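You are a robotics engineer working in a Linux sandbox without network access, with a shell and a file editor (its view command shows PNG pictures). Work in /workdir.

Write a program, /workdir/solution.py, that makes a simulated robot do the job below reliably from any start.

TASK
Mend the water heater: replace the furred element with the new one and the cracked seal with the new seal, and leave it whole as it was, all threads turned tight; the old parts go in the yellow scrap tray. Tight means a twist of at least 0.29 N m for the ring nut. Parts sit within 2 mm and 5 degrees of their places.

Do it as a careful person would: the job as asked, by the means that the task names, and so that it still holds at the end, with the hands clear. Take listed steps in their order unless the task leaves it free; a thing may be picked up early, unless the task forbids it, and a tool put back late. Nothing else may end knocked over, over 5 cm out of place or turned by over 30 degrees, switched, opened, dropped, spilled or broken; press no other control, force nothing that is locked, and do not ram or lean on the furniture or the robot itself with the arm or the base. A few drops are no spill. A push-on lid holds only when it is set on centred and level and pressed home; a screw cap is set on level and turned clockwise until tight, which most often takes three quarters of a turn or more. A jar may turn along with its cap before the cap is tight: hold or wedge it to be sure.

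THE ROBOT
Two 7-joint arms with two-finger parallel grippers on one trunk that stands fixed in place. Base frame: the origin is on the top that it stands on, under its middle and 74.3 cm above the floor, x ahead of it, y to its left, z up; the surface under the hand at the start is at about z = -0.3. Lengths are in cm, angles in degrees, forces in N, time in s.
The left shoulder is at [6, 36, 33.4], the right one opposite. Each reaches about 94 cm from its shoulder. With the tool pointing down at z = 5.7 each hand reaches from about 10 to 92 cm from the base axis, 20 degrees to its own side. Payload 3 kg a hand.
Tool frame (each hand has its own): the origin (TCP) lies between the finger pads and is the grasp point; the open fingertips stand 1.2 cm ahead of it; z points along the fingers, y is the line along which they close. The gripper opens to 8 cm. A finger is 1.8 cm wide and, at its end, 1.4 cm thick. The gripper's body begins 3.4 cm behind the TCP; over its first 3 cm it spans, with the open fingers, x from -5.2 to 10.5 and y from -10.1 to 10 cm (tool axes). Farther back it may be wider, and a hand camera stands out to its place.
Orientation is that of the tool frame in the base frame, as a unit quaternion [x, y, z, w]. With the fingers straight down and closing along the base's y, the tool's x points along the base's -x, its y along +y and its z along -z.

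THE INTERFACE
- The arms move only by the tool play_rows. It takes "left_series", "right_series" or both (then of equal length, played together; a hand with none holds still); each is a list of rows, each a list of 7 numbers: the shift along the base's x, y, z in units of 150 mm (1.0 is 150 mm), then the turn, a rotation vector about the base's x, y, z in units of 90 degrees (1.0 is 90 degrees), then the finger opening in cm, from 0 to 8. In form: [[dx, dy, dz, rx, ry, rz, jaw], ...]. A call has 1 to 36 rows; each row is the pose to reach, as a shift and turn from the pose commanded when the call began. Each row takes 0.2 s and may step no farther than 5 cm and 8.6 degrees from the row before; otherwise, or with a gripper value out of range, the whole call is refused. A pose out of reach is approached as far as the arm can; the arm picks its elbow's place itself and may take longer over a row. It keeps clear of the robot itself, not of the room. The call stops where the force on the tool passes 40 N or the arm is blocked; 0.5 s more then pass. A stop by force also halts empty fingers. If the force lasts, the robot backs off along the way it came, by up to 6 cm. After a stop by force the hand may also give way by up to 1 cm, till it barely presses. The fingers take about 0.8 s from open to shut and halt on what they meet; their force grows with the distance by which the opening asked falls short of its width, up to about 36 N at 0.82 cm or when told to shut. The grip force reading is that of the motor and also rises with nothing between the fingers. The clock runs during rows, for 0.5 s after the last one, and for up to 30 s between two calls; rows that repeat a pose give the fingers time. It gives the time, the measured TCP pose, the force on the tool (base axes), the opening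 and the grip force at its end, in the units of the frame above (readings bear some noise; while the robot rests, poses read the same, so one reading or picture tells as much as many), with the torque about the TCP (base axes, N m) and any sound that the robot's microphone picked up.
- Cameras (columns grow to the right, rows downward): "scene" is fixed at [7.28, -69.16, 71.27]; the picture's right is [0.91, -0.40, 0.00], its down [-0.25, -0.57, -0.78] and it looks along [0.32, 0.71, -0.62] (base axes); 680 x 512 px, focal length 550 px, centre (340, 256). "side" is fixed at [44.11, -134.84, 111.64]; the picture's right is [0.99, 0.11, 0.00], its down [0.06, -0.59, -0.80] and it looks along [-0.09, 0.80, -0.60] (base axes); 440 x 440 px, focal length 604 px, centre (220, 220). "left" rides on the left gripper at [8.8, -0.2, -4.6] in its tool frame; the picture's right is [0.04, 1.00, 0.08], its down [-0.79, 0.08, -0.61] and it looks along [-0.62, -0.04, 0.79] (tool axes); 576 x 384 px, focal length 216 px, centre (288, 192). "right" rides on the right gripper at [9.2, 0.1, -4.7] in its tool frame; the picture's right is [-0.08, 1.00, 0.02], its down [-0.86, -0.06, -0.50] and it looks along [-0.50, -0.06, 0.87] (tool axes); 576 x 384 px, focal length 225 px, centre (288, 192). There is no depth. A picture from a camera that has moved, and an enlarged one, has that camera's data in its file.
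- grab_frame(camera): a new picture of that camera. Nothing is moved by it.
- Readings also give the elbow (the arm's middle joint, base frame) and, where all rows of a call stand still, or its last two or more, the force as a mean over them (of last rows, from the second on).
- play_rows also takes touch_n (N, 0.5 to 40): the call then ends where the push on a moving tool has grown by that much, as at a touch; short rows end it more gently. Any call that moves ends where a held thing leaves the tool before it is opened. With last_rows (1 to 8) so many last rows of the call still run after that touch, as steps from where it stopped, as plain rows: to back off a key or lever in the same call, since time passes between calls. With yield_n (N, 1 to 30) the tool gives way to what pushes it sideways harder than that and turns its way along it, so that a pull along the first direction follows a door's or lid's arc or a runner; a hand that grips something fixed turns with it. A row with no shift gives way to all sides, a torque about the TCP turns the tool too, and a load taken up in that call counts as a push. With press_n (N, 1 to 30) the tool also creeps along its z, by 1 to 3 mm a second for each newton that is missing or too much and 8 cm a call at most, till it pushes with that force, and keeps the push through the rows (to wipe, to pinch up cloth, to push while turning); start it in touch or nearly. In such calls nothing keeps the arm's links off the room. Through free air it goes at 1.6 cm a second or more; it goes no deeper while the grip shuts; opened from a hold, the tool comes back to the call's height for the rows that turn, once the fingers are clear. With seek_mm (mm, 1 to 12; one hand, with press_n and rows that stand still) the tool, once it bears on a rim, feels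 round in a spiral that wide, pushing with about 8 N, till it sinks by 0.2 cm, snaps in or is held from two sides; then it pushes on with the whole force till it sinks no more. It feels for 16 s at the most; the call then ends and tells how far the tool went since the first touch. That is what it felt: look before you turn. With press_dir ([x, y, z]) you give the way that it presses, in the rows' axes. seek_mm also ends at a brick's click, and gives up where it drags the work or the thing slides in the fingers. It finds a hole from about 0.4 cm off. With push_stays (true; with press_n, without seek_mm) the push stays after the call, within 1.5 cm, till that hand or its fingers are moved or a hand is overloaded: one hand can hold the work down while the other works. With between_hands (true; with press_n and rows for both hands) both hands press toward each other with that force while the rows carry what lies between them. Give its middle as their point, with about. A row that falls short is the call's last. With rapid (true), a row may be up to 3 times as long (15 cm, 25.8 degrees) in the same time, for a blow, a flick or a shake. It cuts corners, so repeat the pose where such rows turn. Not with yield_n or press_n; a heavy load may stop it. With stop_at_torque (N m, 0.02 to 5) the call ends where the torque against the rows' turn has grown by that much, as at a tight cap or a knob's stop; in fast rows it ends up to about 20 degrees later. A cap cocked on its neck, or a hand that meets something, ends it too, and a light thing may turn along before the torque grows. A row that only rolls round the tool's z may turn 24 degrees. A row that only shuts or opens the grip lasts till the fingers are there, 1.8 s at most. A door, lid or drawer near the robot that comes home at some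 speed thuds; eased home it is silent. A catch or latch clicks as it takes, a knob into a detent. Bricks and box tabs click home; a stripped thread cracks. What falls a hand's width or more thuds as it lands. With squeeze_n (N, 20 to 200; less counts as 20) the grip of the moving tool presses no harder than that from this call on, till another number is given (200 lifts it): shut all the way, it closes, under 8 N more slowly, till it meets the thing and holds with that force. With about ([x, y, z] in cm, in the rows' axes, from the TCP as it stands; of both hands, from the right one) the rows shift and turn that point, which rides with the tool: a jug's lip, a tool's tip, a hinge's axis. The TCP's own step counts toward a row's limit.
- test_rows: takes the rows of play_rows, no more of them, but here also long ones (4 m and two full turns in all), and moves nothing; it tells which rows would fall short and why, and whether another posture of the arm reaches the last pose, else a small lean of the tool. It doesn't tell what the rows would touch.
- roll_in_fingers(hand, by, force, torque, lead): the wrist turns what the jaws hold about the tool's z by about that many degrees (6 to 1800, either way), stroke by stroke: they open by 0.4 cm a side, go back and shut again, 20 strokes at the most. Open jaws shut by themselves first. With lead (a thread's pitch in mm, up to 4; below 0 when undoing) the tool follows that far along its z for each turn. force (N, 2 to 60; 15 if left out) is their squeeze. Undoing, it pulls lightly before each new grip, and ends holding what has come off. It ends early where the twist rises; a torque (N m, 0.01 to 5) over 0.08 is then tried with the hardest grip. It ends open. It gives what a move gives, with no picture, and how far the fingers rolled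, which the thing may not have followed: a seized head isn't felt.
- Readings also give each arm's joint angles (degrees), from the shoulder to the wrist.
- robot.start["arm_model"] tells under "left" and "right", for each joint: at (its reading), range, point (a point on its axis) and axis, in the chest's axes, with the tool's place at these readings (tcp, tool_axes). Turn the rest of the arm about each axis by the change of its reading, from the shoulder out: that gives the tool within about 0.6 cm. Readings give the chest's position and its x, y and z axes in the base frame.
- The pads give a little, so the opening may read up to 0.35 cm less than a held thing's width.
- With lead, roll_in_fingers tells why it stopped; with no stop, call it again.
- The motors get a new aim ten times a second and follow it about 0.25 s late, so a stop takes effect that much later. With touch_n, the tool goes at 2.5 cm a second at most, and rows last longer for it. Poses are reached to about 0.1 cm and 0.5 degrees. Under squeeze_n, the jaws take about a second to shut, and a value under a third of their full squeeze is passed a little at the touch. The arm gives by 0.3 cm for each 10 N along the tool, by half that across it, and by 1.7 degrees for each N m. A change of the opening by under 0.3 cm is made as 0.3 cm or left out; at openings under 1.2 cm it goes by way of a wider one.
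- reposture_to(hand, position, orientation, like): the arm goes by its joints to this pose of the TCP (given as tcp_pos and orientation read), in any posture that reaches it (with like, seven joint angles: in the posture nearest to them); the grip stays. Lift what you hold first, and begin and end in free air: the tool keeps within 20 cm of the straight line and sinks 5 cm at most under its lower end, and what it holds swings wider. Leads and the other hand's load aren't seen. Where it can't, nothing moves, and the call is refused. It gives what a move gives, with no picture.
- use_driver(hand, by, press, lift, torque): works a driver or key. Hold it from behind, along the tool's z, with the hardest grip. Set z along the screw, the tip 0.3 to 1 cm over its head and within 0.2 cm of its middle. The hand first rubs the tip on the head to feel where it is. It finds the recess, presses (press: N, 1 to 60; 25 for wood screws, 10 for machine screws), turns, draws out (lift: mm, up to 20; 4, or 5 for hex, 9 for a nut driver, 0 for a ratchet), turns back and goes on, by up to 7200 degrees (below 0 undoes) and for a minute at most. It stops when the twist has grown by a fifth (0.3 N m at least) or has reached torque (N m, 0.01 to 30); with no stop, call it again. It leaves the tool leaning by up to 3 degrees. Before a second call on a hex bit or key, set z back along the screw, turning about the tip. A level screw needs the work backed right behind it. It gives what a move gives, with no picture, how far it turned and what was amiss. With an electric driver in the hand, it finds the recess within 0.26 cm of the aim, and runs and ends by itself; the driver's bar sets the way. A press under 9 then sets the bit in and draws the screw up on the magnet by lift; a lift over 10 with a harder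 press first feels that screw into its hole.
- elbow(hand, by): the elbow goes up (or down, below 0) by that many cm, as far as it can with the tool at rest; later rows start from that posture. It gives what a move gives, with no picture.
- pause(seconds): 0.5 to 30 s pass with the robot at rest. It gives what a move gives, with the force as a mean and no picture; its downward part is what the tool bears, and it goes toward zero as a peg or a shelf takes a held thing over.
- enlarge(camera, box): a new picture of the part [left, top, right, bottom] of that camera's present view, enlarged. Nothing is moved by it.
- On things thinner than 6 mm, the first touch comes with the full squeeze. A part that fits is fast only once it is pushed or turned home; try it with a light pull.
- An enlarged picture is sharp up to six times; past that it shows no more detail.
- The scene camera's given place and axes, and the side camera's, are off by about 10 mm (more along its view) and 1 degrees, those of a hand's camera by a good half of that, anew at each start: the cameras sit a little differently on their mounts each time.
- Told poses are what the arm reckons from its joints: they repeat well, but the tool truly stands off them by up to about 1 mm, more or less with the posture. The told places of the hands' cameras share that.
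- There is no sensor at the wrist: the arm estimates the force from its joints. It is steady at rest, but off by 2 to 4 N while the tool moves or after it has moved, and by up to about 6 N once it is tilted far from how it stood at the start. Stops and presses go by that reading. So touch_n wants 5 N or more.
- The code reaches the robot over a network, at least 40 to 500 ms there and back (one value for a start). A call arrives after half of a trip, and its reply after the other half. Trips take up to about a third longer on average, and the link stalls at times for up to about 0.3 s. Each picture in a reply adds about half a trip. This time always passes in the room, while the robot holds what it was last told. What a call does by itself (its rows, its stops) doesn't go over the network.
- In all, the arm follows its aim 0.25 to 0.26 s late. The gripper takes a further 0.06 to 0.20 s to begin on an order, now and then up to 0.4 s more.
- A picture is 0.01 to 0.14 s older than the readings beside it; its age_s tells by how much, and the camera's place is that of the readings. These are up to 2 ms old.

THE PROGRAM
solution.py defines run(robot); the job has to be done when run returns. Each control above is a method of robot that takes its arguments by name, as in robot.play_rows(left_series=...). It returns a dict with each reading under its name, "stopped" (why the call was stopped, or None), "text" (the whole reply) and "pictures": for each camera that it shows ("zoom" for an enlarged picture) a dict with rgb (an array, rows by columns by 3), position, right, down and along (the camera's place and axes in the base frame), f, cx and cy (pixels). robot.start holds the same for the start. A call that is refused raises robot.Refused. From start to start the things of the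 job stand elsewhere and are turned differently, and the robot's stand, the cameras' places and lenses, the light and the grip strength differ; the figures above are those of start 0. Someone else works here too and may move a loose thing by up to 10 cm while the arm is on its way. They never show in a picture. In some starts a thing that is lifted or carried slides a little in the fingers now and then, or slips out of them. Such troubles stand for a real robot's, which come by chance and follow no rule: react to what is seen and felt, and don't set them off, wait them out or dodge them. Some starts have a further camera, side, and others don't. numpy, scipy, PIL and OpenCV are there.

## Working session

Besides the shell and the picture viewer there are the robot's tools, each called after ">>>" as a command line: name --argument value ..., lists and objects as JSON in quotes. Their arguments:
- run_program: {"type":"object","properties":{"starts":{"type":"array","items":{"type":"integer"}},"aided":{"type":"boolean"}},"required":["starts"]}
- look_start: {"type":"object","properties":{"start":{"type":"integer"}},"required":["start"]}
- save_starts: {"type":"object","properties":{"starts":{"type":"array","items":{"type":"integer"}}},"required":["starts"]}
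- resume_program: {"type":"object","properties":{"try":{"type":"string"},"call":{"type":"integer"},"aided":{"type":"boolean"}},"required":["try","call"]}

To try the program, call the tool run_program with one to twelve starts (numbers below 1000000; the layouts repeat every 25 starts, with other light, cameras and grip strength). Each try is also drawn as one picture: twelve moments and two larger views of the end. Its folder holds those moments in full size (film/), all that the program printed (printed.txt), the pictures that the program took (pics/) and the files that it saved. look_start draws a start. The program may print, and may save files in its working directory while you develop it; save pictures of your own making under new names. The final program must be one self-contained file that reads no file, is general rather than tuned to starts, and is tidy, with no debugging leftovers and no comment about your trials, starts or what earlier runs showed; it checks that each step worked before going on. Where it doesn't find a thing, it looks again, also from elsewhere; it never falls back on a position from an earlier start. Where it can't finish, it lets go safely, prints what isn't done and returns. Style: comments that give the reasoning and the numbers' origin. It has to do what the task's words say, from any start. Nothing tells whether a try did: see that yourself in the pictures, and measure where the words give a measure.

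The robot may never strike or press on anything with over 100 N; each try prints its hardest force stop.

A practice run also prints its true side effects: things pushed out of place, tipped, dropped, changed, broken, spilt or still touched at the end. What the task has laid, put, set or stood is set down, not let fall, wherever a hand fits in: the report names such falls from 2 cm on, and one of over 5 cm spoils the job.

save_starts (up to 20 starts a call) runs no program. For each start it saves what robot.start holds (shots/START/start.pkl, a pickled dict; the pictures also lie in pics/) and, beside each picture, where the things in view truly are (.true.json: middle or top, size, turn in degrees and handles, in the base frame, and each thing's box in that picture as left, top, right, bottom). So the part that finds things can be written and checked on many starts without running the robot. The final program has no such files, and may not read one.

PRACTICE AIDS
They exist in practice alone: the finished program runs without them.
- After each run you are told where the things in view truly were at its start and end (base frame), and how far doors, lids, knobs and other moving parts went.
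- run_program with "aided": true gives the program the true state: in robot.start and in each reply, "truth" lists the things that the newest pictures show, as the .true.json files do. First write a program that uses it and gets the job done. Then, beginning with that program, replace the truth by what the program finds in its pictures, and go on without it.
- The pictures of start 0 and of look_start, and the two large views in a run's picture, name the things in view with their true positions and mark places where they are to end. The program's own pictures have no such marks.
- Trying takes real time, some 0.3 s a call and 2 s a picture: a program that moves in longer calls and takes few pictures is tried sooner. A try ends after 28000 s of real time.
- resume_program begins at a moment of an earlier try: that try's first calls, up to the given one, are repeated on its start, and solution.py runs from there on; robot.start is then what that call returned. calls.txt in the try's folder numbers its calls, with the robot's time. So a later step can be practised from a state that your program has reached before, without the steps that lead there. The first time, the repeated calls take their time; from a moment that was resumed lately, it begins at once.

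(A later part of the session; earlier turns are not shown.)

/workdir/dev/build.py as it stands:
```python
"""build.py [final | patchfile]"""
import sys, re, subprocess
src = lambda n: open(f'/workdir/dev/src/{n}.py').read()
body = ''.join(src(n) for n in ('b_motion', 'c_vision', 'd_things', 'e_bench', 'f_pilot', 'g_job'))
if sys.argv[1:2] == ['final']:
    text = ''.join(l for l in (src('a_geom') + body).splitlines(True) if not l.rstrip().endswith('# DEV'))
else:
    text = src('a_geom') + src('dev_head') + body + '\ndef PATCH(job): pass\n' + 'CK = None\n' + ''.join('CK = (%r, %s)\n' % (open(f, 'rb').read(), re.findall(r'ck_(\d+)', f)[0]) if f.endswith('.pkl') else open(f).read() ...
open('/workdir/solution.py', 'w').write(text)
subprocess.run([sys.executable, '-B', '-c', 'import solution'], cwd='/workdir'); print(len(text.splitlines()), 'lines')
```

>>> resume_program --try "076_start319" --call 273 --aided true

```text
start 319: the program ran to its end; ended at 696 s after 83 calls; force stops 0; side effects: none; picture: runs/080_start319/film.png
truly, at the start (base frame, cm): new seal middle [16.1, -20.5, -0.1], turned 161.0 degrees; new element middle [43.6, -19.6, 1.7], turned -141.0 degrees; ring nut middle [26.8, -9.5, 11.9], turned -95.0 degrees; furred element middle [26.8, -9.5, 10.4], turned -95.0 degrees; yellow scrap tray top [24.5, 19.4, -0.2], turned -111.0 degrees; leaflet middle [50.9, 24.4, 12.9], turned -94.0 degrees; element stand middle [27.1, -30.6, 4.2], turned -18.0 degrees
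truly, at the end (base frame, cm): new seal middle [26.9, -9.5, 12.0], turned 98.0 degrees; new element middle [26.8, -9.5, 10.3], turned -93.0 degrees; ring nut middle [26.8, -9.5, 11.9], turned -152.0 degrees; furred element middle [30.5, 19.5, 6.1], turned -10.0 degrees; cracked seal middle [19.0, 19.2, 0.3], turned -111.0 degrees; yellow scrap tray top [24.5, 19.4, -0.2], turned -111.0 degrees
The heater is mended, and the old parts are in the tray.
[696 2] end elbow (34.89, 696.0) press None
```

```bash
cd /workdir && cut -c1-200 runs/080_start319/log.txt | tail -24
```

```text
[560 2]   saw#4 ring nut  [26.85 -9.56 20.92] lean 0.2 yaw -123.6 s 1.064 [0.95] ERR [ 0.05  0.04 -0.02] tilt 0 dyaw -19.6
[560 2]    in hand [ 0.02 -0.01  0.01] [0.1 0.1 0. ]
[561 2]   saw#5 ring nut  [26.87 -9.44 18.68] lean 0.1 yaw -124.2 s 1.064 [0.93] ERR [ 0.06  0.07 -0.05] tilt 0 dyaw -20.2
[561 2]    in hand [-0.05 -0.03 -0.02] [ 0.  -0.1  0. ]
[568 2]       r [26.8, -9.53, 15.83] F [1.6, 3.2, -1.3] T 0.04 gap 6.07 28.1 [ 23 -19  34 166  20  31 -48] [6.0]   
[569 2]       r [26.81, -9.49, 15.54] F [1.4, 2.9, -2.1] T -0.06 gap 6.07 27.9 [ 23 -18  34 166  20  31 -48] [6.0]   
[569 2]    lower False -0.05
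[571 2]       r [26.82, -9.54, 15.06] F [0.4, 2.0, -1.7] T -0.06 gap 6.07 28.2 [ 23 -17  34 167  19  30 -47] [6.0]   
[571 2]    lower False 0.07
[587 2]       r [26.92, -9.49, 14.55] F [5.1, -0.2, 0.4] T 0.07 gap 6.01 27.8 [  6 -20  54 166  33  31  42] [0.35]   
[606 2]       r [26.92, -9.5, 14.32] F [0.8, 0.5, -0.5] T -0.02 gap 6.14 27.8 [  6 -20  54 166  32  30  43] [0.35]   
[623 2]       r [26.85, -9.43, 14.24] F [1.4, 1.1, 0.3] T 0.07 gap 6.17 28.0 [ 23 -15  33 167  18  27 -55] [0.35] the torque grew by the  
[631 2]       r [26.87, -9.53, 14.21] F [0.1, 0.4, -0.5] T 0.03 gap 6.17 27.8 [ 21 -15  36 167  19  27 -41] [0.45]   
[639 2]       r [26.81, -9.48, 14.2] F [-3.5, 4.7, -1.7] T -0.03 gap 6.17 27.2 [  7 -19  53 166  33  29  43] [0.35]   
[658 2]       r [26.94, -9.51, 13.94] F [3.1, 0.3, -0.1] T 0.14 gap 6.01 27.9 [  6 -18  53 166  30  28  44] [0.35]   
[675 2]       r [26.8, -9.55, 13.84] F [-2.2, 3.0, -0.1] T -0.46 gap 6.01 23.8 [ 17 -15  41 167  23  26  -7] [0.35] the torque grew by the  
[681 2]       r [26.86, -9.49, 13.83] F [0.8, 0.1, 1.6] T 0.1 gap 6.01 27.5 [ 17 -15  41 167  22  26  -6] [0.45] the torque grew by the  
[688 2]       r [26.86, -9.48, 13.81] F [0.6, 0.5, 0.0] T 0.33 gap 6.01 27.9 [ 16 -15  41 167  22  26  -6] [0.45] the torque grew by the  
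[691 2]   saw#6 ring nut  [26.85 -9.46 10.17] lean 0.5 yaw -4.4 s 1.064 [0.96] ERR [ 0.06  0.05 -0.06] tilt 0 dyaw 57.6
[691 2]   seat ring nut [ 0.02  0.06 -0.2 ] lean 0.5 twist -0.0
[691 2] == see that the old parts are still in the tray call 350
[695 2]   survey 1 []
The heater is mended, and the old parts are in the tray.
[696 2] end elbow (34.89, 696.0) press None
```

```bash
cd /workdir && python3 dev/build.py
```

```text
1848 lines
```

>>> run_program --starts '[324,325,326,327,328,329,330,331,332,333,334,335]' --aided true

```text
start 324: the program ran to its end; ended at 644 s after 337 calls; force stops 0; side effects: none; picture: runs/081_start324/film.png
truly, at the start (base frame, cm): new seal middle [29.6, -3.4, -0.5], turned -123.0 degrees; new element middle [29.1, -15.8, 5.3], turned -2.0 degrees; ring nut middle [35.2, 9.2, 11.4], turned -88.0 degrees; furred element middle [35.2, 9.2, 9.9], turned -88.0 degrees; yellow scrap tray top [28.4, 38.1, -0.6], turned -133.0 degrees; leaflet middle [57.6, 35.9, 12.5], turned -82.0 degrees; element stand middle [44.0, -9.2, 3.7], turned -47.0 degrees; yellow scrap tray middle [28.4, 38.1, 0.5], turned -133.0 degrees
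truly, at the end (base frame, cm): new seal middle [35.2, 9.2, 11.5], turned -61.0 degrees; new element middle [35.2, 9.2, 9.9], turned 91.0 degrees; ring nut middle [35.2, 9.2, 11.3], turned -62.0 degrees; furred element middle [27.4, 41.1, 5.7], turned -93.0 degrees; cracked seal middle [32.4, 33.7, -0.1], turned -75.0 degrees; yellow scrap tray top [28.4, 38.1, -0.6], turned -133.0 degrees
Trying again to screw the ring nut on tight: stopped in row 8 (right hand): the held thing left the tool.
The heater is mended, and the old parts are in the tray.
[644 44] end elbow (35.01, 1.0) press None

start 325: the program ran to its end; ended at 1901 s after 788 calls; force stops 0; side effects: none; picture: runs/081_start325/film.png
truly, at the start (base frame, cm): new seal middle [21.3, -27.7, 0.1], turned -154.0 degrees; new element middle [24.3, -16.7, 5.7], turned 133.0 degrees; ring nut middle [34.1, 2.6, 11.6], turned -91.0 degrees; furred element middle [34.1, 2.6, 10.1], turned -91.0 degrees; yellow scrap tray top [28.9, 22.1, 0.1], turned -80.0 degrees; leaflet middle [57.1, 29.4, 13.2], turned -84.0 degrees; element stand middle [44.1, -21.7, 4.2], turned -4.0 degrees; yellow scrap tray middle [28.9, 22.1, 1.1], turned -80.0 degrees
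truly, at the end (base frame, cm): new seal middle [34.2, 2.6, 11.6], turned -149.0 degrees; new element middle [34.2, 2.7, 10.1], turned -74.0 degrees; ring nut middle [34.1, 2.6, 11.5], turned -142.0 degrees; furred element middle [24.3, 21.3, 6.0], turned -59.0 degrees; cracked seal middle [33.9, 25.3, 0.5], turned 0.0 degrees; yellow scrap tray top [28.9, 22.2, 0.1], turned -79.0 degrees
Trying again to take the ring nut off: stopped in row 4 (right hand): the held thing left the tool.
Trying again to take the ring nut off: stopped in row 22 (right hand): the held thing left the tool.
Trying again to take the ring nut off: the ring nut did not stay where it was put.
Trying again to take the ring nut off: stopped in row 15 (right hand): the held thing left the tool.
Trying again to screw the ring nut on tight: the ring nut cannot be made out in the fingers.
Trying again to screw the ring nut on tight: the ring nut caught on something on the way down.
Trying again to screw the ring nut on tight: the ring nut cannot be made out in the fingers.
Trying again to screw the ring nut on tight: the ring nut did not stay where it was put.
Trying again to screw the ring nut on tight: the ring nut lies otherwise than the grip was chosen for.
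Trying again to screw the ring nut on tight: the ring nut does not sit right.
The heater is mended, and the old parts are in the tray.
[1901 164] end elbow (37.4, 555.9) press None

start 326: the program ran to its end; ended at 748 s after 346 calls; force stops 0; side effects: none; picture: runs/081_start326/film.png
truly, at the start (base frame, cm): new seal middle [13.5, -6.8, 0.4], turned 48.0 degrees; new element middle [20.0, -21.5, 6.2], turned 8.0 degrees; ring nut middle [36.1, 6.6, 12.5], turned -93.0 degrees; furred element middle [36.1, 6.6, 10.9], turned -93.0 degrees; yellow scrap tray top [27.0, 28.3, 0.3], turned -78.0 degrees; leaflet middle [57.2, 28.9, 13.2], turned -96.0 degrees; yellow scrap tray middle [27.0, 28.3, 1.5], turned -78.0 degrees
truly, at the end (base frame, cm): new seal middle [36.1, 6.7, 12.5], turned 159.0 degrees; new element middle [36.2, 6.7, 10.9], turned -96.0 degrees; ring nut middle [36.1, 6.6, 12.4], turned -92.0 degrees; furred element middle [22.6, 25.3, 6.7], turned -58.0 degrees; cracked seal middle [31.0, 33.2, 0.8], turned -39.0 degrees; yellow scrap tray top [27.0, 28.3, 0.3], turned -78.0 degrees
The heater is mended, and the old parts are in the tray.
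[748 46] end elbow (38.79, 459.8) press None

start 327: the program ran to its end; ended at 597 s after 328 calls; force stops 0; side effects: none; picture: runs/081_start327/film.png
truly, at the start (base frame, cm): new seal middle [26.9, -3.0, -0.1], turned -38.0 degrees; new element middle [17.7, 1.5, 5.5], turned -35.0 degrees; ring nut middle [33.7, 8.7, 11.5], turned -89.0 degrees; furred element middle [33.7, 8.7, 10.0], turned -89.0 degrees; yellow scrap tray top [25.8, 29.3, -0.2], turned -85.0 degrees; leaflet middle [55.5, 34.5, 12.3], turned -89.0 degrees; yellow scrap tray middle [25.8, 29.3, 1.0], turned -85.0 degrees
truly, at the end (base frame, cm): new seal middle [33.7, 8.7, 11.5], turned -98.0 degrees; new element middle [33.7, 8.7, 9.9], turned -91.0 degrees; ring nut middle [33.7, 8.7, 11.4], turned 117.0 degrees; furred element middle [23.2, 26.4, 5.9], turned -45.0 degrees; cracked seal middle [30.9, 34.8, 0.3], turned -34.0 degrees; yellow scrap tray top [25.8, 29.3, -0.2], turned -85.0 degrees
Trying again to fit the new element: stopped in row 10 (right hand): the held thing left the tool.
The heater is mended, and the old parts are in the tray.
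[597 46] end elbow (35.92, 470.3) press None

start 328: the program ran to its end; ended at 755 s after 337 calls; force stops 0; side effects: none; picture: runs/081_start328/film.png
truly, at the start (base frame, cm): new seal middle [21.0, -6.0, -0.3], turned 63.0 degrees; new element middle [24.8, -36.5, 5.0], turned -159.0 degrees; ring nut middle [32.3, -11.0, 10.6], turned -94.0 degrees; furred element middle [32.3, -11.0, 9.2], turned -94.0 degrees; yellow scrap tray top [22.6, 15.8, -0.4], turned -69.0 degrees; leaflet middle [59.4, 20.7, 12.6], turned -91.0 degrees; element stand middle [35.0, -27.1, 3.5], turned -41.0 degrees; yellow scrap tray middle [22.6, 15.8, 0.7], turned -69.0 degrees
truly, at the end (base frame, cm): new seal middle [32.3, -10.9, 10.6], turned -140.0 degrees; new element middle [32.3, -10.9, 9.2], turned -95.0 degrees; ring nut middle [32.3, -11.0, 10.5], turned 154.0 degrees; furred element middle [27.3, 19.6, 5.4], turned 11.0 degrees; cracked seal middle [18.4, 12.1, 0.1], turned -70.0 degrees; yellow scrap tray top [22.7, 15.8, -0.4], turned -69.0 degrees
The heater is mended, and the old parts are in the tray.
[755 43] end elbow (40.13, 417.5) press None

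start 329: the program ran to its end; ended at 1054 s after 506 calls; force stops 0; side effects: none; picture: runs/081_start329/film.png
truly, at the start (base frame, cm): new seal middle [20.8, 4.9, 0.2], turned -166.0 degrees; new element middle [32.0, -28.8, 6.0], turned -151.0 degrees; ring nut middle [33.2, 2.8, 12.2], turned -95.0 degrees; furred element middle [33.2, 2.8, 10.6], turned -95.0 degrees; yellow scrap tray top [35.7, 22.7, 0.1], turned -96.0 degrees; leaflet middle [63.7, 34.0, 14.1], turned -95.0 degrees; element stand middle [34.6, -12.2, 4.4], turned -111.0 degrees; yellow scrap tray middle [35.7, 22.7, 1.2], turned -96.0 degrees
truly, at the end (base frame, cm): new seal middle [25.4, 11.3, 0.2], turned -166.0 degrees; new element middle [32.0, -28.8, 6.0], turned -151.0 degrees; ring nut middle [51.2, -24.3, 1.4], turned -3.0 degrees; furred element middle [31.4, 23.0, 6.4], turned -57.0 degrees; cracked seal middle [41.1, 26.4, 0.6], turned -17.0 degrees; yellow scrap tray top [35.8, 22.7, 0.1], turned -96.0 degrees; element stand middle [34.6, -12.2, 4.4], turned -111.0 degrees
Trying again to fit the new seal: the new seal is not where it was.
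Trying again to fit the new seal: the new seal is not where it was.
Trying again to fit the new seal: the new seal is not where it was.
Trying again to fit the new seal: the new seal is not where it was.
Trying again to fit the new seal: no hand can get at the new seal.
Trying again to fit the new seal: no hand can get at the new seal.
Trying again to fit the new seal: no hand can get at the new seal.
Trying again to fit the new seal: no hand can get at the new seal.
Trying again to fit the new seal: the new seal is not where it was.
Trying again to fit the new seal: no hand can get at the new seal.
Trying again to fit the new seal: no hand can get at the new seal.
Trying again to fit the new seal: the new seal lies otherwise than the grip was chosen for.
Trying again to fit the new seal: no hand can get at the new seal.
Trying again to fit the new seal: the new seal is not where it was.
Trying again to fit the new seal: no hand can get at the new seal.
Stopped: no attempt to fit the new seal worked. Not done: fit the new seal; fit the new element; screw the ring nut on tight; see that the old parts a
[1054 254] end elbow (36.52, 1054.2) press None

start 330: the program ran to its end; ended at 633 s after 321 calls; force stops 1, the hardest at 40 N; side effects: none; picture: runs/081_start330/film.png
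truly, at the start (base frame, cm): new seal middle [28.6, -18.8, 0.1], turned 101.0 degrees; new element middle [25.9, -32.5, 5.9], turned 44.0 degrees; ring nut middle [36.1, -3.3, 12.1], turned -96.0 degrees; furred element middle [36.1, -3.3, 10.6], turned -96.0 degrees; yellow scrap tray top [42.2, 15.5, 0.0], turned -98.0 degrees; leaflet middle [65.4, 22.4, 13.7], turned -100.0 degrees; element stand middle [49.3, -22.9, 4.4], turned -99.0 degrees; yellow scrap tray middle [42.2, 15.5, 1.1], turned -98.0 degrees
truly, at the end (base frame, cm): new element middle [36.1, -3.2, 10.6], turned -96.0 degrees; ring nut middle [36.1, -3.3, 12.1], turned -117.0 degrees; furred element middle [46.7, 14.8, 6.3], turned -78.0 degrees; cracked seal middle [37.2, 14.2, 0.5], turned 162.0 degrees; yellow scrap tray top [42.2, 15.5, 0.0], turned -98.0 degrees
The heater is mended, and the old parts are in the tray.
[633 44] end elbow (38.4, 11.7) press None

start 331: the program ran to its end; ended at 573 s after 307 calls; force stops 0; side effects: none; picture: runs/081_start331/film.png
truly, at the start (base frame, cm): new seal middle [21.3, -8.4, -0.2], turned 33.0 degrees; new element middle [19.6, -19.1, 5.3], turned -44.0 degrees; ring nut middle [35.1, -3.1, 11.0], turned -84.0 degrees; furred element middle [35.1, -3.1, 9.6], turned -84.0 degrees; yellow scrap tray top [17.5, 16.4, -0.2], turned -75.0 degrees; leaflet middle [56.7, 19.1, 12.6], turned -91.0 degrees; element stand middle [49.2, -13.2, 3.8], turned -128.0 degrees
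truly, at the end (base frame, cm): new seal middle [35.1, -3.1, 11.1], turned 75.0 degrees; new element middle [35.1, -3.0, 9.6], turned 94.0 degrees; ring nut middle [35.1, -3.1, 11.0], turned -176.0 degrees; furred element middle [14.3, 11.5, 5.7], turned -35.0 degrees; cracked seal middle [22.1, 17.6, 0.3], turned 25.0 degrees; yellow scrap tray top [17.5, 16.4, -0.2], turned -75.0 degrees
The heater is mended, and the old parts are in the tray.
[573 45] end elbow (37.11, 337.8) press None

start 332: the program ran to its end; ended at 680 s after 287 calls; force stops 0; side effects: none; picture: runs/081_start332/film.png
truly, at the start (base frame, cm): new seal middle [24.4, -16.9, -0.3], turned -119.0 degrees; new element middle [44.0, -16.5, 5.4], turned 46.0 degrees; ring nut middle [29.3, -3.9, 11.5], turned -95.0 degrees; furred element middle [29.3, -3.9, 9.9], turned -95.0 degrees; yellow scrap tray top [29.2, 22.1, -0.4], turned -94.0 degrees; leaflet middle [51.7, 21.5, 11.5], turned -90.0 degrees; element stand middle [37.1, -27.1, 3.8], turned -45.0 degrees
truly, at the end (base frame, cm): new seal middle [29.3, -3.8, 11.5], turned -45.0 degrees; new element middle [29.3, -3.8, 9.9], turned 83.0 degrees; ring nut middle [29.3, -3.9, 11.4], turned 128.0 degrees; furred element middle [29.9, 27.1, 5.8], turned -53.0 degrees; cracked seal middle [24.2, 17.9, 0.1], turned -154.0 degrees; yellow scrap tray top [29.2, 22.1, -0.4], turned -94.0 degrees
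The heater is mended, and the old parts are in the tray.
[680 44] end elbow (37.1, 679.6) press None

start 333: the program ran to its end; ended at 642 s after 335 calls; force stops 0; side effects: none; picture: runs/081_start333/film.png
truly, at the start (base frame, cm): new seal middle [29.1, -18.0, 0.5], turned 108.0 degrees; new element middle [18.9, -4.5, 5.9], turned 65.0 degrees; ring nut middle [32.2, 0.2, 11.8], turned -83.0 degrees; furred element middle [32.2, 0.2, 10.3], turned -83.0 degrees; yellow scrap tray top [24.2, 17.2, 0.4], turned -77.0 degrees; leaflet middle [52.0, 35.8, 12.8], turned -91.0 degrees; element stand middle [49.4, -16.6, 4.5], turned -75.0 degrees
truly, at the end (base frame, cm): new seal middle [32.2, 0.2, 11.8], turned -88.0 degrees; new element middle [32.1, 0.2, 10.3], turned 111.0 degrees; ring nut middle [32.2, 0.2, 11.7], turned 174.0 degrees; furred element middle [19.1, 15.8, 6.4], turned -38.0 degrees; cracked seal middle [27.1, 19.5, 0.9], turned 62.0 degrees; yellow scrap tray top [24.2, 17.3, 0.4], turned -77.0 degrees
The heater is mended, and the old parts are in the tray.
[642 43] end elbow (36.21, 641.8) press None

start 334: the program ran to its end; ended at 711 s after 342 calls; force stops 0; side effects: none; picture: runs/081_start334/film.png
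truly, at the start (base frame, cm): new seal middle [54.7, -8.6, 0.2], turned 173.0 degrees; new element middle [48.5, -21.2, 2.0], turned -121.0 degrees; ring nut middle [31.3, -7.5, 12.2], turned -84.0 degrees; furred element middle [31.3, -7.5, 10.7], turned -84.0 degrees; yellow scrap tray top [15.7, 17.4, 0.1], turned -86.0 degrees; leaflet middle [49.8, 29.8, 12.9], turned -93.0 degrees; element stand middle [31.3, -25.8, 4.4], turned -83.0 degrees
truly, at the end (base frame, cm): new seal middle [31.3, -7.5, 12.3], turned -121.0 degrees; new element middle [31.4, -7.5, 10.7], turned -84.0 degrees; ring nut middle [31.3, -7.5, 12.2], turned 143.0 degrees; furred element middle [20.9, 20.5, 6.4], turned -146.0 degrees; cracked seal middle [16.3, 13.1, 0.6], turned 34.0 degrees; yellow scrap tray top [15.7, 17.4, 0.1], turned -86.0 degrees
Trying again to fit the new seal: no hand can get at the new seal.
The heater is mended, and the old parts are in the tray.
[711 138] end elbow (37.4, 558.5) press None

start 335: the program ran to its end; ended at 652 s after 341 calls; force stops 0; side effects: none; picture: runs/081_start335/film.png
truly, at the start (base frame, cm): new seal middle [28.4, -7.9, -0.1], turned -59.0 degrees; new element middle [52.1, -12.6, 5.6], turned 171.0 degrees; ring nut middle [32.5, 6.6, 11.7], turned -87.0 degrees; furred element middle [32.5, 6.6, 10.1], turned -87.0 degrees; yellow scrap tray top [30.5, 28.7, -0.2], turned -90.0 degrees; leaflet middle [52.2, 44.5, 12.8], turned -86.0 degrees; element stand middle [39.3, -14.4, 4.1], turned -140.0 degrees
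truly, at the end (base frame, cm): new seal middle [32.5, 6.6, 11.7], turned -108.0 degrees; new element middle [32.6, 6.6, 10.1], turned -86.0 degrees; ring nut middle [32.5, 6.6, 11.6], turned 139.0 degrees; furred element middle [36.8, 28.9, 6.0], turned -71.0 degrees; cracked seal middle [28.0, 29.0, 0.3], turned -49.0 degrees; yellow scrap tray top [30.5, 28.7, -0.2], turned -90.0 degrees
Trying again to fit the new seal: the new seal is not where it was.
The heater is mended, and the old parts are in the tray.
[652 45] end elbow (36.5, 652.0) press None
```

```bash
cd /workdir && awk '/== fit the new element/{f=1} f' runs/081_start333/log.txt | cut -c1-190 | sed -n 1,70p
```

```text
[412 40] == fit the new element call 222
[420 40]    straighten right [ -7. -34.  27. 123.  20. 106.  16.] [  6. -31.  18. 123.  16. 104.  21.]
[421 40]   survey 1 ['cracked seal']
[424 41]   survey 2 []
[429 41]   go right [18.9 -4.7 10.4] [60.0, array([ 0., 20., -0.])] cost 5.5 [10.3  0.  20. ]
[432 41]   saw#51 new element  [18.89 -4.49 -0.01] lean 0.2 yaw -0.0 s 1.001 [0.95] ERR [-0.01  0.02 -0.22] tilt 0 dyaw 25.0
[433 41]   saw#52 new element  [18.87 -4.47  0.  ] lean 0.1 yaw -0.0 s 1.001 [0.93 0.97] ERR [-0.02  0.04 -0.21] tilt 0 dyaw 25.0
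[433 41]   saw#52 new element pins [18.87 -4.47  0.  ] lean 0.1 yaw -24.4 s 1.001 [0.98 1.  ] ERR [-0.02  0.04 -0.21] tilt 0 dyaw 0.6
[436 41]       r [18.89, -4.46, 10.28] F [-0.8, -1.0, -1.3] T 0.21 gap 4.3 0.1 [ 23   4  43 153  -1  44   7] [6.0]   
[436 41]    lower False -0.03
[439 41]       r [18.87, -4.47, 12.31] F [-0.8, -1.2, -3.1] T 0.16 gap 2.74 36.1 [ 23  -1  44 153   4  48   4] [32]   
[439 41]   saw#53 new element  [18.91 -4.46  1.94] lean 0.2 yaw -24.3 s 1.001 [0.98] ERR [ 0.02  0.06 -0.37] tilt 0 dyaw 0.7
[439 41]    in hand [-0.08 -0.01  0.07] [-0.1  0.1 -0. ]
[439 42]    route 0 18 [[19, -4, 13], [21, -3, 13], [24, -3, 20], [27, -3, 25], [29, -2, 25], [31, 0, 25]]
[444 42]   go right [32.1  0.2 14.7] [92.0, array([ 0., 20.,  0.])] cost 0.3 None
[445 42]   saw#54 new element  [32.12  0.11 15.32] lean 0.6 yaw 7.7 s 1.001 [0.95] ERR [ 0.03  0.07 -0.29] tilt 0 dyaw 0.7
[445 42]    in hand [ 0.04 -0.02 -0.01] [0.1 0.  0. ]
[446 42]   saw#55 new element  [32.08  0.22 13.  ] lean 0.2 yaw 7.1 s 1.001 [0.95] ERR [-0.01  0.1  -0.31] tilt 1 dyaw 0.1
[446 42]    in hand [0.02 0.03 0.01] [0.1 0.1 0. ]
[453 42]       r [32.2, 0.21, 17.03] F [-0.7, -1.3, -3.1] T 0.15 gap 2.74 36.1 [ 21   8  37 134 -18  58 -21] [6.0]   
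[455 42]       r [32.24, 0.2, 15.32] F [-0.7, -0.7, -4.2] T 0.29 gap 2.74 36.2 [ 21  10  36 135 -21  56 -19] [6.0]   
[455 42]    lower False 0.01
[457 42]       r [32.12, 0.23, 14.71] F [-0.9, -0.3, -3.0] T 0.07 gap 2.74 36.0 [ 18  12  39 135 -22  56 -18] [6.0] the force on the tool   
[457 42]    lower True -0.0
[461 42]   saw#56 new element  [32.15  0.15  4.44] lean 0.3 yaw 7.4 s 1.001 [0.97] ERR [ 0.06 -0.03 -0.17] tilt 0 dyaw 0.4
[461 42]   saw#56 new element pins [32.15  0.15  4.44] lean 0.3 yaw 7.1 s 1.001 [0.97] ERR [ 0.06 -0.03 -0.17] tilt 0 dyaw 0.1
[461 42]   seat new element [ 0.01 -0.06  0.08] lean 0.3 twist -0.2
[461 42] == screw the ring nut on tight call 254
[465 42]   survey 1 ['cracked seal']
[469 42]    straighten right [13.  7. 45. 90. 11. 96. 58.] [26.  6. 30. 90. 13. 96. 57.]
[470 42]   survey 2 []
[475 42]   go right [56.2  0.3  3. ] [90.0, array([0., 1., 0.])] cost 0.2 [3.1 0.  0. ]
[478 43]   saw#59 ring nut  [56.23  0.17 -0.  ] lean 0.8 yaw -120.0 s 1.001 [0.96] ERR [ 0.03  0.09 -0.03] tilt 0 dyaw -58.0
[480 43]   saw#60 ring nut  [56.23  0.17  0.  ] lean 0.8 yaw -120.0 s 1.001 [0.95 0.92] ERR [ 0.03  0.09 -0.03] tilt 0 dyaw -58.0
[482 43]       r [56.24, 0.19, 3.07] F [0.7, 0.1, -1.0] T 0.01 gap 7.03 0.1 [ 15  42  20 108 -26  34 -37] [6.0]   
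[482 43]    lower False 0.01
[486 43]       r [56.23, 0.2, 5.08] F [-0.6, 0.5, -1.9] T -0.13 gap 5.82 36.0 [ 15  40  22 109 -25  36 -38] [32]   
[486 43]   saw#61 ring nut  [56.25  0.3   1.98] lean 0.2 yaw -120.0 s 1.001 [0.84] ERR [-0.06  0.2  -0.05] tilt 0 dyaw -58.0
[486 43]    in hand [-0.12 -0.02  0.03] [-0.  -0.7 -0. ]
[486 43]    route 0 45 [[56, 0, 7], [51, -6, 12], [46, -10, 16], [40, -14, 11], [33, -15, 7], [30, -8, 19], [32, -1, 23]]
[498 43]   go right [32.2  0.1 14.6] [98.0, array([-0.,  1., -0.])] cost 0.0 None
[499 43]   saw#62 ring nut  [32.16  0.2  20.51] lean 0.2 yaw -112.6 s 1.001 [0.92] ERR [-0.04  0.1  -0.02] tilt 0 dyaw -57.6
[499 43]    in hand [ 0.03 -0.01  0.  ] [0.  0.2 0. ]
[500 43]   saw#63 ring nut  [32.11  0.26 18.15] lean 0.2 yaw -112.6 s 1.001 [0.91] ERR [-0.09  0.16 -0.09] tilt 0 dyaw -57.6
[500 43]    in hand [-0.    0.03  0.02] [-0.2 -0.  -0. ]
[506 43]       r [32.24, 0.14, 15.27] F [-0.8, -0.7, -2.2] T 0.01 gap 5.82 35.6 [  8   2  46 148  -4  31 -40] [6.0]   
[506 43]    lower False 0.08
[508 43]       r [32.14, 0.15, 14.56] F [-0.6, -0.1, -2.0] T -0.03 gap 5.82 35.8 [  8   4  45 148  -6  30 -39] [6.0]   
[508 43]    lower False -0.03
[523 43]       r [32.08, 0.27, 14.13] F [0.1, -0.8, -1.7] T 0.08 gap 5.82 35.9 [ 18   4  36 148  -5  29  69] [0.35]   
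[542 43]       r [32.07, 0.29, 13.9] F [-5.0, 0.5, -2.5] T 0.11 gap 5.78 36.0 [ 18   5  35 148  -6  28  69] [0.35]   
[561 43]       r [32.07, 0.28, 13.72] F [-4.5, 3.4, -2.0] T -0.03 gap 5.66 35.9 [ 22   5  32 148  -5  29  69] [0.35]   
[580 43]       r [32.02, 0.31, 13.52] F [-5.8, -0.3, -1.7] T 0.05 gap 5.81 35.5 [ 25   5  29 148  -6  28  69] [0.35]   
[602 43]       r [32.06, 0.29, 13.34] F [-7.9, 1.0, -1.7] T 0.03 gap 5.78 35.5 [ 27   5  27 148  -5  28  69] [0.35]   
[621 43]       r [32.05, 0.25, 13.19] F [-2.0, 1.6, -1.9] T -0.35 gap 5.66 35.8 [ 24   6  29 148  -6  28  15] [0.35] the torque grew by the  
[627 43]       r [32.12, 0.29, 13.31] F [-1.0, 0.6, -1.8] T -0.05 gap 5.66 36.5 [ 24   5  29 148  -5  28  16] [0.45] the torque grew by the  
[633 43]       r [32.11, 0.29, 13.37] F [-3.3, 1.4, -1.8] T -0.41 gap 5.66 36.1 [ 24   5  29 148  -6  28  19] [0.45] the torque grew by the  
[637 43]   saw#64 ring nut  [32.14  0.31 10.1 ] lean 0.4 yaw 7.4 s 1.001 [0.92] ERR [-0.05  0.11 -0.03] tilt 0 dyaw -76.6
[637 43]   seat ring nut [-0.01  0.07 -0.17] lean 0.4 twist 0.0
[637 43] == see that the old parts are still in the tray call 331
[640 43]   survey 1 []
The heater is mended, and the old parts are in the tray.
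[642 43] end elbow (36.21, 641.8) press None
```

```bash
cd /workdir && awk '/== screw/{f=1} f' runs/081_start325/log.txt | grep -v "route\|survey" | cut -c1-175 | sed -n 1,150p
```

```text
[927 95] == screw the ring nut on tight call 421
[944 96]   go right [ 61.  -15.4   2.8] [45.0, array([ 0., -2., -0.])] cost 0.9 [3.1 0.  0. ]
[947 96]   saw#99 ring nut  [ 61.04 -15.31  -0.3 ] lean 3.0 yaw -60.0 s 1.014 [0.69] ERR [ 0.08 -0.06 -0.01] tilt 180 dyaw 74.0
[950 97]   saw#100 ring nut  [ 61.02 -15.33  -0.34] lean 1.7 yaw -60.0 s 1.014 [0.66 0.7 ] ERR [ 0.09 -0.07 -0.06] tilt 180 dyaw 74.0
[954 97]       r [60.94, -15.42, 2.77] F [-0.9, 1.0, -0.1] T 0.06 gap 7.15 0.0 [  8  37  12 118 -14  25 -15] [6.0]   
[954 97]    lower False -0.02
[958 97]       r [60.95, -15.47, 4.78] F [-1.2, 0.8, -1.1] T 0.03 gap 5.83 33.8 [  7  34  12 119 -13  27 -16] [32]   
[958 98]   saw#101 ring nut  [ 60.98 -15.42   1.7 ] lean 2.1 yaw -60.0 s 1.014 [0.68] ERR [0.03 0.02 0.08] tilt 180 dyaw 74.0
[958 98]    in hand [ 0.05  0.01 -0.05] [0.  3.9 0. ]
[973 98]   go right [34.1  2.4 14.4] [104.0, array([-0., -4., -0.])] cost 0.1 None
[974 98]   saw#102 ring nut  [35.83 -0.08 21.38] lean 30.2 yaw 1.7 s 1.014 [0.76] ERR [ 1.54 -1.8   0.85] tilt 178 dyaw 75.7
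[974 98]    in hand [ 2.91 -1.02 -1.18] [-0.1 30.1  0.1]
Trying again to screw the ring nut on tight: the ring nut cannot be made out in the fingers.
[980 98] == screw the ring nut on tight call 444
[980 99]   saw#103 ring nut  [35.73 -0.12 22.75] lean 30.0 yaw 0.7 s 1.014 [0.8] ERR [ 1.49 -1.74  0.92] tilt 178 dyaw 74.7
[980 99]    in hand [ 2.91 -0.93 -1.23] [-2.1 29.8  0.8]
[994 99]   go right [58.  -9.6  2.9] [75.0, array([-0., -4.,  0.])] cost 5.6 None
[996 100]   saw#104 ring nut  [58.11 -9.6   8.84] lean 0.3 yaw -29.8 s 1.014 [0.67] ERR [ 0.12 -0.09  0.03] tilt 178 dyaw 74.2
[996 100]    in hand [ 0.07 -0.03 -0.04] [-0.2  0.1  0. ]
[1001 100]       r [57.99, -9.52, 3.47] F [-0.5, 0.3, -0.1] T -0.05 gap 5.83 33.6 [  6  36  19 120 -19  24 -36] [6.0]   
[1001 100]    lower False 0.05
[1004 100]       r [58.03, -9.55, 2.84] F [-1.6, 1.4, 0.9] T -0.07 gap 5.83 33.9 [  6  37  18 119 -20  24 -36] [6.0] the force on the tool   
[1004 100]    lower True 0.02
[1008 100]   saw#105 ring nut  [57.99 -9.38 -0.34] lean 1.5 yaw -30.0 s 1.014 [0.73] ERR [-0.02 -0.13 -0.06] tilt 180 dyaw 74.0
[1008 100] == screw the ring nut on tight call 457
[1019 100]    straighten right [14.  9. 44. 88. 14. 98. 59.] [26.  8. 31. 88. 16. 98. 57.]
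[1030 100]    straighten right [  21.   -6.   43.  103.  -18.   72. -112.] [  35.   -5.   30.  103.  -20.   73. -110.]
[1038 101]   go right [58.  -9.5  2.8] [105.0, array([ 1., -1., -0.])] cost 4.0 [3.1 0.  0. ]
[1041 101]   saw#109 ring nut  [58.04 -9.4  -0.26] lean 1.8 yaw -30.0 s 1.014 [0.68] ERR [ 0.04 -0.15  0.03] tilt 180 dyaw 74.0
[1044 102]   saw#110 ring nut  [58.03 -9.38 -0.32] lean 1.5 yaw -30.0 s 1.014 [0.68 0.68] ERR [ 0.04 -0.13 -0.03] tilt 180 dyaw 74.0
[1048 102]       r [58.06, -9.5, 2.84] F [-2.8, 0.6, -0.5] T 0.01 gap 7.15 0.1 [ 17  36   9 118  -9  26 -73] [6.0]   
[1048 102]    lower False 0.03
[1052 102]       r [58.06, -9.47, 4.84] F [-2.0, 0.0, -0.2] T -0.05 gap 5.83 33.7 [ 17  33  10 119  -8  28 -73] [32]   
[1052 102]   saw#111 ring nut  [58.05 -9.39  1.71] lean 2.2 yaw -30.0 s 1.014 [0.67] ERR [ 0.03 -0.04 -0.01] tilt 180 dyaw 74.0
[1052 102]    in hand [ 0.05  0.   -0.01] [-0.1  3.7  0. ]
[1067 102]   go right [34.   2.4 14.5] [74.0, array([-0., -4.,  0.])] cost 3.3 None
[1068 103]   saw#112 ring nut  [34.14  2.56 20.39] lean 0.3 yaw -60.6 s 1.014 [0.69] ERR [0.04 0.07 0.07] tilt 178 dyaw 74.4
[1068 103]    in hand [ 0.02 -0.03 -0.01] [ 0.   0.1 -0. ]
[1071 104]   saw#113 ring nut  [34.09  2.52 18.11] lean 0.1 yaw -60.1 s 1.014 [0.69] ERR [0.09 0.02 0.1 ] tilt 178 dyaw 73.9
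[1071 104]    in hand [-0.06  0.02 -0.02] [ 0.  -0.1 -0. ]
[1079 104]       r [34.01, 2.38, 15.75] F [-0.2, 0.3, 0.1] T 0.03 gap 5.83 33.9 [ 26   4  27 145  -2  28 -20] [6.0] the force on the tool   
[1079 104]    lower True 0.72
[1082 104]       r [33.98, 2.36, 15.75] F [-1.4, 1.6, 0.2] T 0.01 gap 5.83 34.3 [ 26   4  27 145  -2  28 -20] [6.0] the force on the tool   
[1082 104]    lower True 0.72
Trying again to screw the ring nut on tight: the ring nut caught on something on the way down.
[1088 104] == screw the ring nut on tight call 494
[1088 104]   saw#114 ring nut  [34.    2.39 21.61] lean 1.8 yaw -60.5 s 1.014 [0.69] ERR [0.12 0.04 0.1 ] tilt 180 dyaw 74.5
[1088 104]    in hand [ 0.11 -0.01  0.02] [ 0.1  1.7 -0. ]
[1094 105]   go right [34.2  2.4 14.5] [134.0, array([-0., -5.,  0.])] cost 6.4 None
[1095 105]   saw#115 ring nut  [36.81  0.88 21.35] lean 32.1 yaw 3.9 s 1.014 [0.7] ERR [ 2.16 -0.98  0.69] tilt 178 dyaw 77.9
[1095 105]    in hand [ 2.97 -0.71 -1.16] [-1.8 31.9  0.7]
Trying again to screw the ring nut on tight: the ring nut cannot be made out in the fingers.
[1101 105] == screw the ring nut on tight call 501
[1101 106]   saw#116 ring nut  [34.13  2.53 21.68] lean 0.4 yaw -0.1 s 1.014 [0.69] ERR [0.03 0.04 0.07] tilt 178 dyaw 73.9
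[1101 106]    in hand [ 0.02  0.05 -0.01] [-0.2  0.1  0. ]
[1115 106]   go right [57.9 -9.6  2.9] [45.0, array([ 0., -5., -0.])] cost 12.0 None
[1117 107]   saw#117 ring nut  [58.13 -9.49  8.77] lean 0.2 yaw -90.4 s 1.014 [0.68] ERR [0.13 0.01 0.06] tilt 178 dyaw 69.6
[1117 107]    in hand [-0.01 -0.03  0.02] [ 0.1 -0.1 -0. ]
[1122 107]       r [57.91, -9.58, 3.54] F [-1.3, -0.1, 0.8] T -0.13 gap 5.81 33.4 [ 24  34   3 122   1  19 -19] [6.0]   
[1122 107]    lower False 0.03
[1125 107]       r [57.99, -9.53, 2.83] F [-0.8, 1.1, 0.9] T -0.02 gap 5.81 33.0 [ 24  35   3 122   1  19 -19] [6.0] the force on the tool   
[1125 107]    lower True -0.08
[1130 107]   not located ring nut [0.63513514] [57.98078494 -9.58427249 -0.24662227]
Trying again to screw the ring nut on tight: the ring nut did not stay where it was put.
[1139 107] == screw the ring nut on tight call 517
[1144 107]    straighten right [ 24. -27.   4. 123.  13. 105.  28.] [  5. -29.  19. 122.  18. 107.  22.]
[1159 107]    straighten right [   9.   -8.   54.  103.  -15.   72. -113.] [  35.   -5.   30.  102.  -20.   73. -111.]
[1166 108]   find ring nut 1.5 [(0.7, [34.0, 2.0, 11.0]), (0.7, [34.0, 2.0, 12.0]), (0.59, [34.0, 3.0, 14.0])]
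[1166 108]   find ring nut 15 [(0.58, [58.0, -10.0, -0.0])]
[1166 108]   find ring nut 15 [(0.87, [58.0, -9.0, 3.0])]
[1166 109]   saw#123 ring nut  [58.04 -9.46  2.67] lean 178.5 yaw 180.0 s 1.014 [0.93 0.75 0.82 0.93 0.8 ] ERR [ 0.06 -0.03 -0.21] tilt 180 dyaw -20.0
[1189 124]   go right [58.  -9.5  2.5] [135.0, array([  1., -20.,   0.])] cost 17.7 [  0.5   0.  160. ]
[1192 124]   saw#124 ring nut  [57.99 -9.45  2.68] lean 179.2 yaw 180.0 s 1.014 [0.95] ERR [ 0.01 -0.07 -0.2 ] tilt 180 dyaw -20.0
[1194 124]   saw#125 ring nut  [58.02 -9.5   2.76] lean 179.1 yaw 180.0 s 1.014 [0.88 0.94] ERR [ 0.03 -0.12 -0.13] tilt 180 dyaw -20.0
[1197 124]       r [58.09, -9.53, 2.22] F [-1.5, 2.2, -1.3] T -0.08 gap 7.09 0.1 [  17   39    6  111   22   39 -130] [6.0]   
[1197 124]    lower False -0.04
[1201 124]       r [58.12, -9.45, 4.25] F [-1.1, 1.6, -2.4] T -0.16 gap 5.87 34.7 [  19   36    5  112   23   42 -130] [32]   
[1201 124]   saw#126 ring nut  [58.1  -9.39  4.79] lean 179.4 yaw 180.0 s 1.014 [0.99] ERR [ 0.11 -0.01 -0.1 ] tilt 180 dyaw -20.0
[1201 124]    in hand [ 0.01 -0.05 -0.01] [ 0.  -0.3 -0. ]
[1243 154]   go right [ 58.1 -16.5   3.2] [-90.0, array([ 0., 60., -0.])] cost 36.0 None
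[1244 154]   saw#127 ring nut  [ 58.08 -17.08  12.05] lean 99.9 yaw -10.0 s 1.014 [0.99] ERR [ 0.09 -0.12 -0.03] tilt 100 dyaw 56.0
[1244 154]    in hand [-0.16  0.03  0.01] [-0.2 -0.1  0.1]
[1250 154]       r [58.08, -16.33, 3.92] F [0.4, 0.8, -0.2] T -0.27 gap 5.83 32.6 [ 32  42 -27 119  95  75  26] [6.0]   
[1250 154]    lower False 0.0
[1252 154]       r [58.08, -16.4, 3.22] F [0.5, 2.1, 1.4] T -0.23 gap 5.83 32.3 [ 32  43 -27 118  95  75  26] [6.0] the force on the tool   
[1252 154]    lower True -0.1
[1256 154]   saw#128 ring nut  [ 59.13 -18.4    2.89] lean 99.8 yaw -8.0 s 1.014 [0.8] ERR [ 0.08 -0.53 -0.08] tilt 90 dyaw 82.0
[1256 154] == screw the ring nut on tight call 555
[1265 154]    straighten right [ 54. -28. -19. 123.   6. 103.  39.] [  5. -28.  19. 122.  17. 108.  22.]
[1295 156]   go left [ 59.1 -16.7   2.6] [-88.0, array([  0., -30.,   0.])] cost 29.7 [ 1.7  0.  70. ]
[1298 157]   saw#131 ring nut  [ 58.87 -18.05   2.6 ] lean 90.7 yaw -0.7 s 1.014 [0.89] ERR [-0.13 -0.17 -0.12] tilt 90 dyaw 89.3
Trying again to screw the ring nut on tight: the ring nut lies otherwise than the grip was chosen for.
[1308 157] == screw the ring nut on tight call 576
[1338 159]   go right [ 58.9 -14.9   2.6] [90.0, array([ 0., 31.,  0.])] cost 28.8 [  3.1   0.  -60. ]
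[1341 159]   saw#134 ring nut  [ 58.99 -17.92   2.46] lean 89.6 yaw -0.2 s 1.014 [0.99] ERR [ 0.01 -0.03 -0.23] tilt 90 dyaw 89.8
[1344 159]   saw#135 ring nut  [ 58.98 -17.92   2.47] lean 89.6 yaw -0.2 s 1.014 [0.99 0.94] ERR [-0.   -0.04 -0.22] tilt 90 dyaw 89.8
[1347 159]       r [59.0, -14.82, 2.48] F [1.0, -1.0, -0.1] T -0.02 gap 7.13 0.1 [  3  45  28 106 -54  62 -25] [6.0]   
[1347 159]    lower False -0.01
[1351 159]       r [59.05, -14.77, 4.49] F [0.2, 0.3, -1.1] T -0.02 gap 5.74 34.5 [  2  42  29 107 -52  63 -27] [32]   
[1351 159]   saw#136 ring nut  [ 59.05 -17.99   4.5 ] lean 89.8 yaw -0.3 s 1.014 [0.87] ERR [-0.04 -0.   -0.09] tilt 90 dyaw 89.7
[1351 159]    in hand [ 0.06 -0.09  0.05] [ 0.   0.2 -0.1]
[1366 160]   go right [34.1  2.5 14.5] [264.0, array([  0., -61.,   0.])] cost 29.1 None
[1367 160]   saw#137 ring nut  [34.1   2.43 20.41] lean 1.1 yaw -140.6 s 1.014 [0.94] ERR [-0.01 -0.04 -0.01] tilt 0 dyaw 1.4
[1367 160]    in hand [-0.07  0.06  0.1 ] [-0.2 -1.   0.4]
[1369 160]   saw#138 ring nut  [34.03  2.52 18.09] lean 0.2 yaw -140.2 s 1.014 [0.96] ERR [ 0.03 -0.09 -0.03] tilt 1 dyaw 1.8
[1369 160]    in hand [ 0.02 -0.04 -0.02] [ 0.1 -0.1 -0.1]
[1377 160]       r [34.09, 2.49, 15.17] F [-1.2, -0.7, 0.8] T 0.23 gap 5.71 32.9 [  21   52   52   94  -42  117 -175] [6.0]   
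[1377 160]    lower False 0.02
[1379 160]       r [34.13, 2.6, 14.57] F [-1.0, -1.4, 0.2] T 0.29 gap 5.71 32.6 [  22   53   52   94  -42  117 -176] [6.0]   
[1379 160]    lower False 0.02
[1400 160]       r [34.24, 2.58, 13.95] F [4.3, 3.4, -1.6] T -0.06 gap 5.72 31.7 [ 19  10  34 142 -10  31  73] [0.35]   
[1421 160]       r [34.38, 2.59, 13.67] F [8.9, 5.5, -4.5] T -0.02 gap 5.87 33.9 [ 21  10  31 142 -10  30  73] [0.35]   
[1442 160]       r [34.27, 2.58, 13.6] F [5.9, 4.3, 0.8] T 0.01 gap 5.81 34.0 [ 24  10  29 142  -9  30  72] [0.35]   
[1463 160]       r [34.24, 2.6, 13.37] F [2.3, 2.9, -0.2] T -0.04 gap 5.71 33.2 [ 26  10  27 142  -9  30  72] [0.35]   
[1484 160]       r [34.34, 2.56, 13.22] F [4.5, 3.9, -1.3] T 0.03 gap 5.83 34.8 [ 27  10  26 142  -9  30  72] [0.35]   
[1505 160]       r [34.31, 2.6, 13.07] F [0.1, 0.9, 1.4] T -0.47 gap 5.83 34.3 [ 26  10  26 142 -10  29  55] [0.35] the torque grew by the  
[1519 160]       r [34.06, 2.55, 13.18] F [-1.1, 2.9, -0.7] T -0.35 gap 5.83 33.5 [  -5   17   56  141  -26   32 -136] [0.45] the torque grew by the  
[1527 160]       r [34.07, 2.57, 13.26] F [-0.8, 0.3, -0.8] T -0.53 gap 5.85 33.8 [  -5   17   56  141  -26   33 -135] [0.45] the torque grew by the  
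[1531 160]   saw#139 ring nut  [34.24  2.67  9.95] lean 1.0 yaw -0.7 s 1.014 [0.9] ERR [0.12 0.08 0.04] tilt 0 dyaw -0.7
[1531 160]   seat ring nut [ 0.16  0.14 -0.18] lean 1.0 twist -0.0
Trying again to screw the ring nut on tight: the ring nut does not sit right.
[1539 160] == screw the ring nut on tight call 660
[1549 160]    straighten right [-52. -57.  49. 118.  36. 127. -11.] [  5. -29.  19. 122.  18. 107.  22.]
[1566 161]   go right [34.2  2.7 13.1] [164.0, array([-0.,  1., -0.])] cost 13.0 [3.1 0.  0. ]
[1569 161]   saw#142 ring nut  [34.12  2.6   9.83] lean 1.2 yaw -0.7 s 1.014 [0.85] ERR [ 0.04  0.03 -0.08] tilt 0 dyaw -0.7
[1572 162]   saw#143 ring nut  [34.11  2.61  9.8 ] lean 1.0 yaw -0.7 s 1.014 [0.83 0.83] ERR [ 0.03  0.04 -0.11] tilt 0 dyaw -0.7
[1592 162]       r [34.27, 2.7, 13.22] F [5.6, 2.7, -2.2] T 0.11 gap 5.76 33.1 [  -5   17   56  141  -27   32 -137] [8] the force on the tool   
[1612 162]       r [34.27, 2.67, 13.45] F [3.7, 4.3, -4.0] T -0.07 gap 5.81 34.1 [  -4   16   56  141  -25   32 -138] [8] the force on the tool   
[1632 162]       r [34.29, 2.68, 13.63] F [4.1, 3.2, -1.7] T -0.06 gap 5.85 33.6 [  -4   15   56  141  -25   32 -138] [8] the force on the tool   
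[1652 162]       r [34.24, 2.66, 13.86] F [2.5, 4.2, -2.6] T -0.17 gap 5.69 33.9 [  -4   15   56  141  -23   32 -140] [8] the force on the tool   
[1672 162]       r [34.24, 2.67, 14.05] F [3.7, 4.3, -2.9] T -0.05 gap 5.83 33.8 [  -3   14   55  141  -23   33 -139] [8] the force on the tool   
[1694 162]       r [34.08, 2.62, 14.93] F [-0.1, -0.2, -0.8] T -0.06 gap 5.81 33.5 [  -5   12   57  141  -19   34 -141] [8]   
[1698 162]       r [34.08, 2.57, 23.06] F [-0.3, 2.1, 0.1] T -0.03 gap 5.81 34.3 [  -8   -8   62  139   10   45 -162] [32]   
[1698 162]   saw#144 ring nut  [33.94  2.47 19.83] lean 0.4 yaw -0.7 s 1.014 [1.] ERR [ 0.03 -0.03  0.02] tilt 0 dyaw -65.7
[1698 162]    in hand [-0.12 -0.05  0.14] [-0.1  0.4  0. ]
[1707 162]   go right [33.9  2.4 14.6] [49.0, array([ 0., -1., -0.])] cost 15.5 None
[1708 163]   saw#145 ring nut  [34.08  2.46 20.4 ] lean 0.4 yaw -160.8 s 1.014 [0.86] ERR [0.07 0.15 0.09] tilt 1 dyaw -65.8
[1708 163]    in hand [ 0.04 -0.07 -0.05] [ 0.2 -0.1 -0. ]
[1711 163]   saw#146 ring nut  [34.03  2.61 18.18] lean 0.3 yaw -160.1 s 1.014 [0.86] ERR [0.03 0.11 0.06] tilt 0 dyaw -66.1
[1711 163]    in hand [-0.03  0.06  0.01] [-0. -0.  0.]
[1719 163]       r [33.94, 2.46, 15.09] F [-1.6, 2.5, -1.0] T -0.05 gap 5.81 33.5 [-46 -32 102 139  48  44 -28] [6.0]   
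[1719 163]    lower False -0.02
[1721 163]       r [33.99, 2.42, 14.57] F [0.1, 2.9, 1.5] T -0.1 gap 5.81 33.8 [-47 -32 104 139  49  43 -29] [6.0]   
[1721 163]    lower False 0.06
[1739 163]       r [34.17, 2.73, 13.95] F [2.1, 7.7, -1.0] T 0.14 gap 5.71 32.1 [-45 -43 101 137  60  52  24] [0.35]   
[1763 163]       r [34.28, 2.72, 13.74] F [4.1, 6.8, -0.5] T 0.07 gap 5.81 33.8 [-46 -44 102 137  60  51  24] [0.35]   
[1784 163]       r [34.36, 2.69, 13.57] F [7.7, 8.6, -0.7] T 0.03 gap 5.87 34.1 [-46 -43 102 137  60  50  24] [0.35]   
[1805 163]       r [34.25, 2.73, 13.33] F [5.4, 4.8, -1.1] T 0.11 gap 5.74 33.2 [-46 -43 103 137  60  51  24] [0.35]   
[1830 163]       r [34.1, 2.76, 13.19] F [2.5, 7.5, -2.4] T -0.01 gap 5.71 30.1 [-46 -43 103 137  60  50  25] [0.35]   
[1851 163]       r [34.04, 2.75, 13.04] F [-3.9, 0.9, -1.3] T -0.21 gap 5.78 31.2 [-47 -40 104 137  58  48  12] [0.35] the torque grew by the  
```

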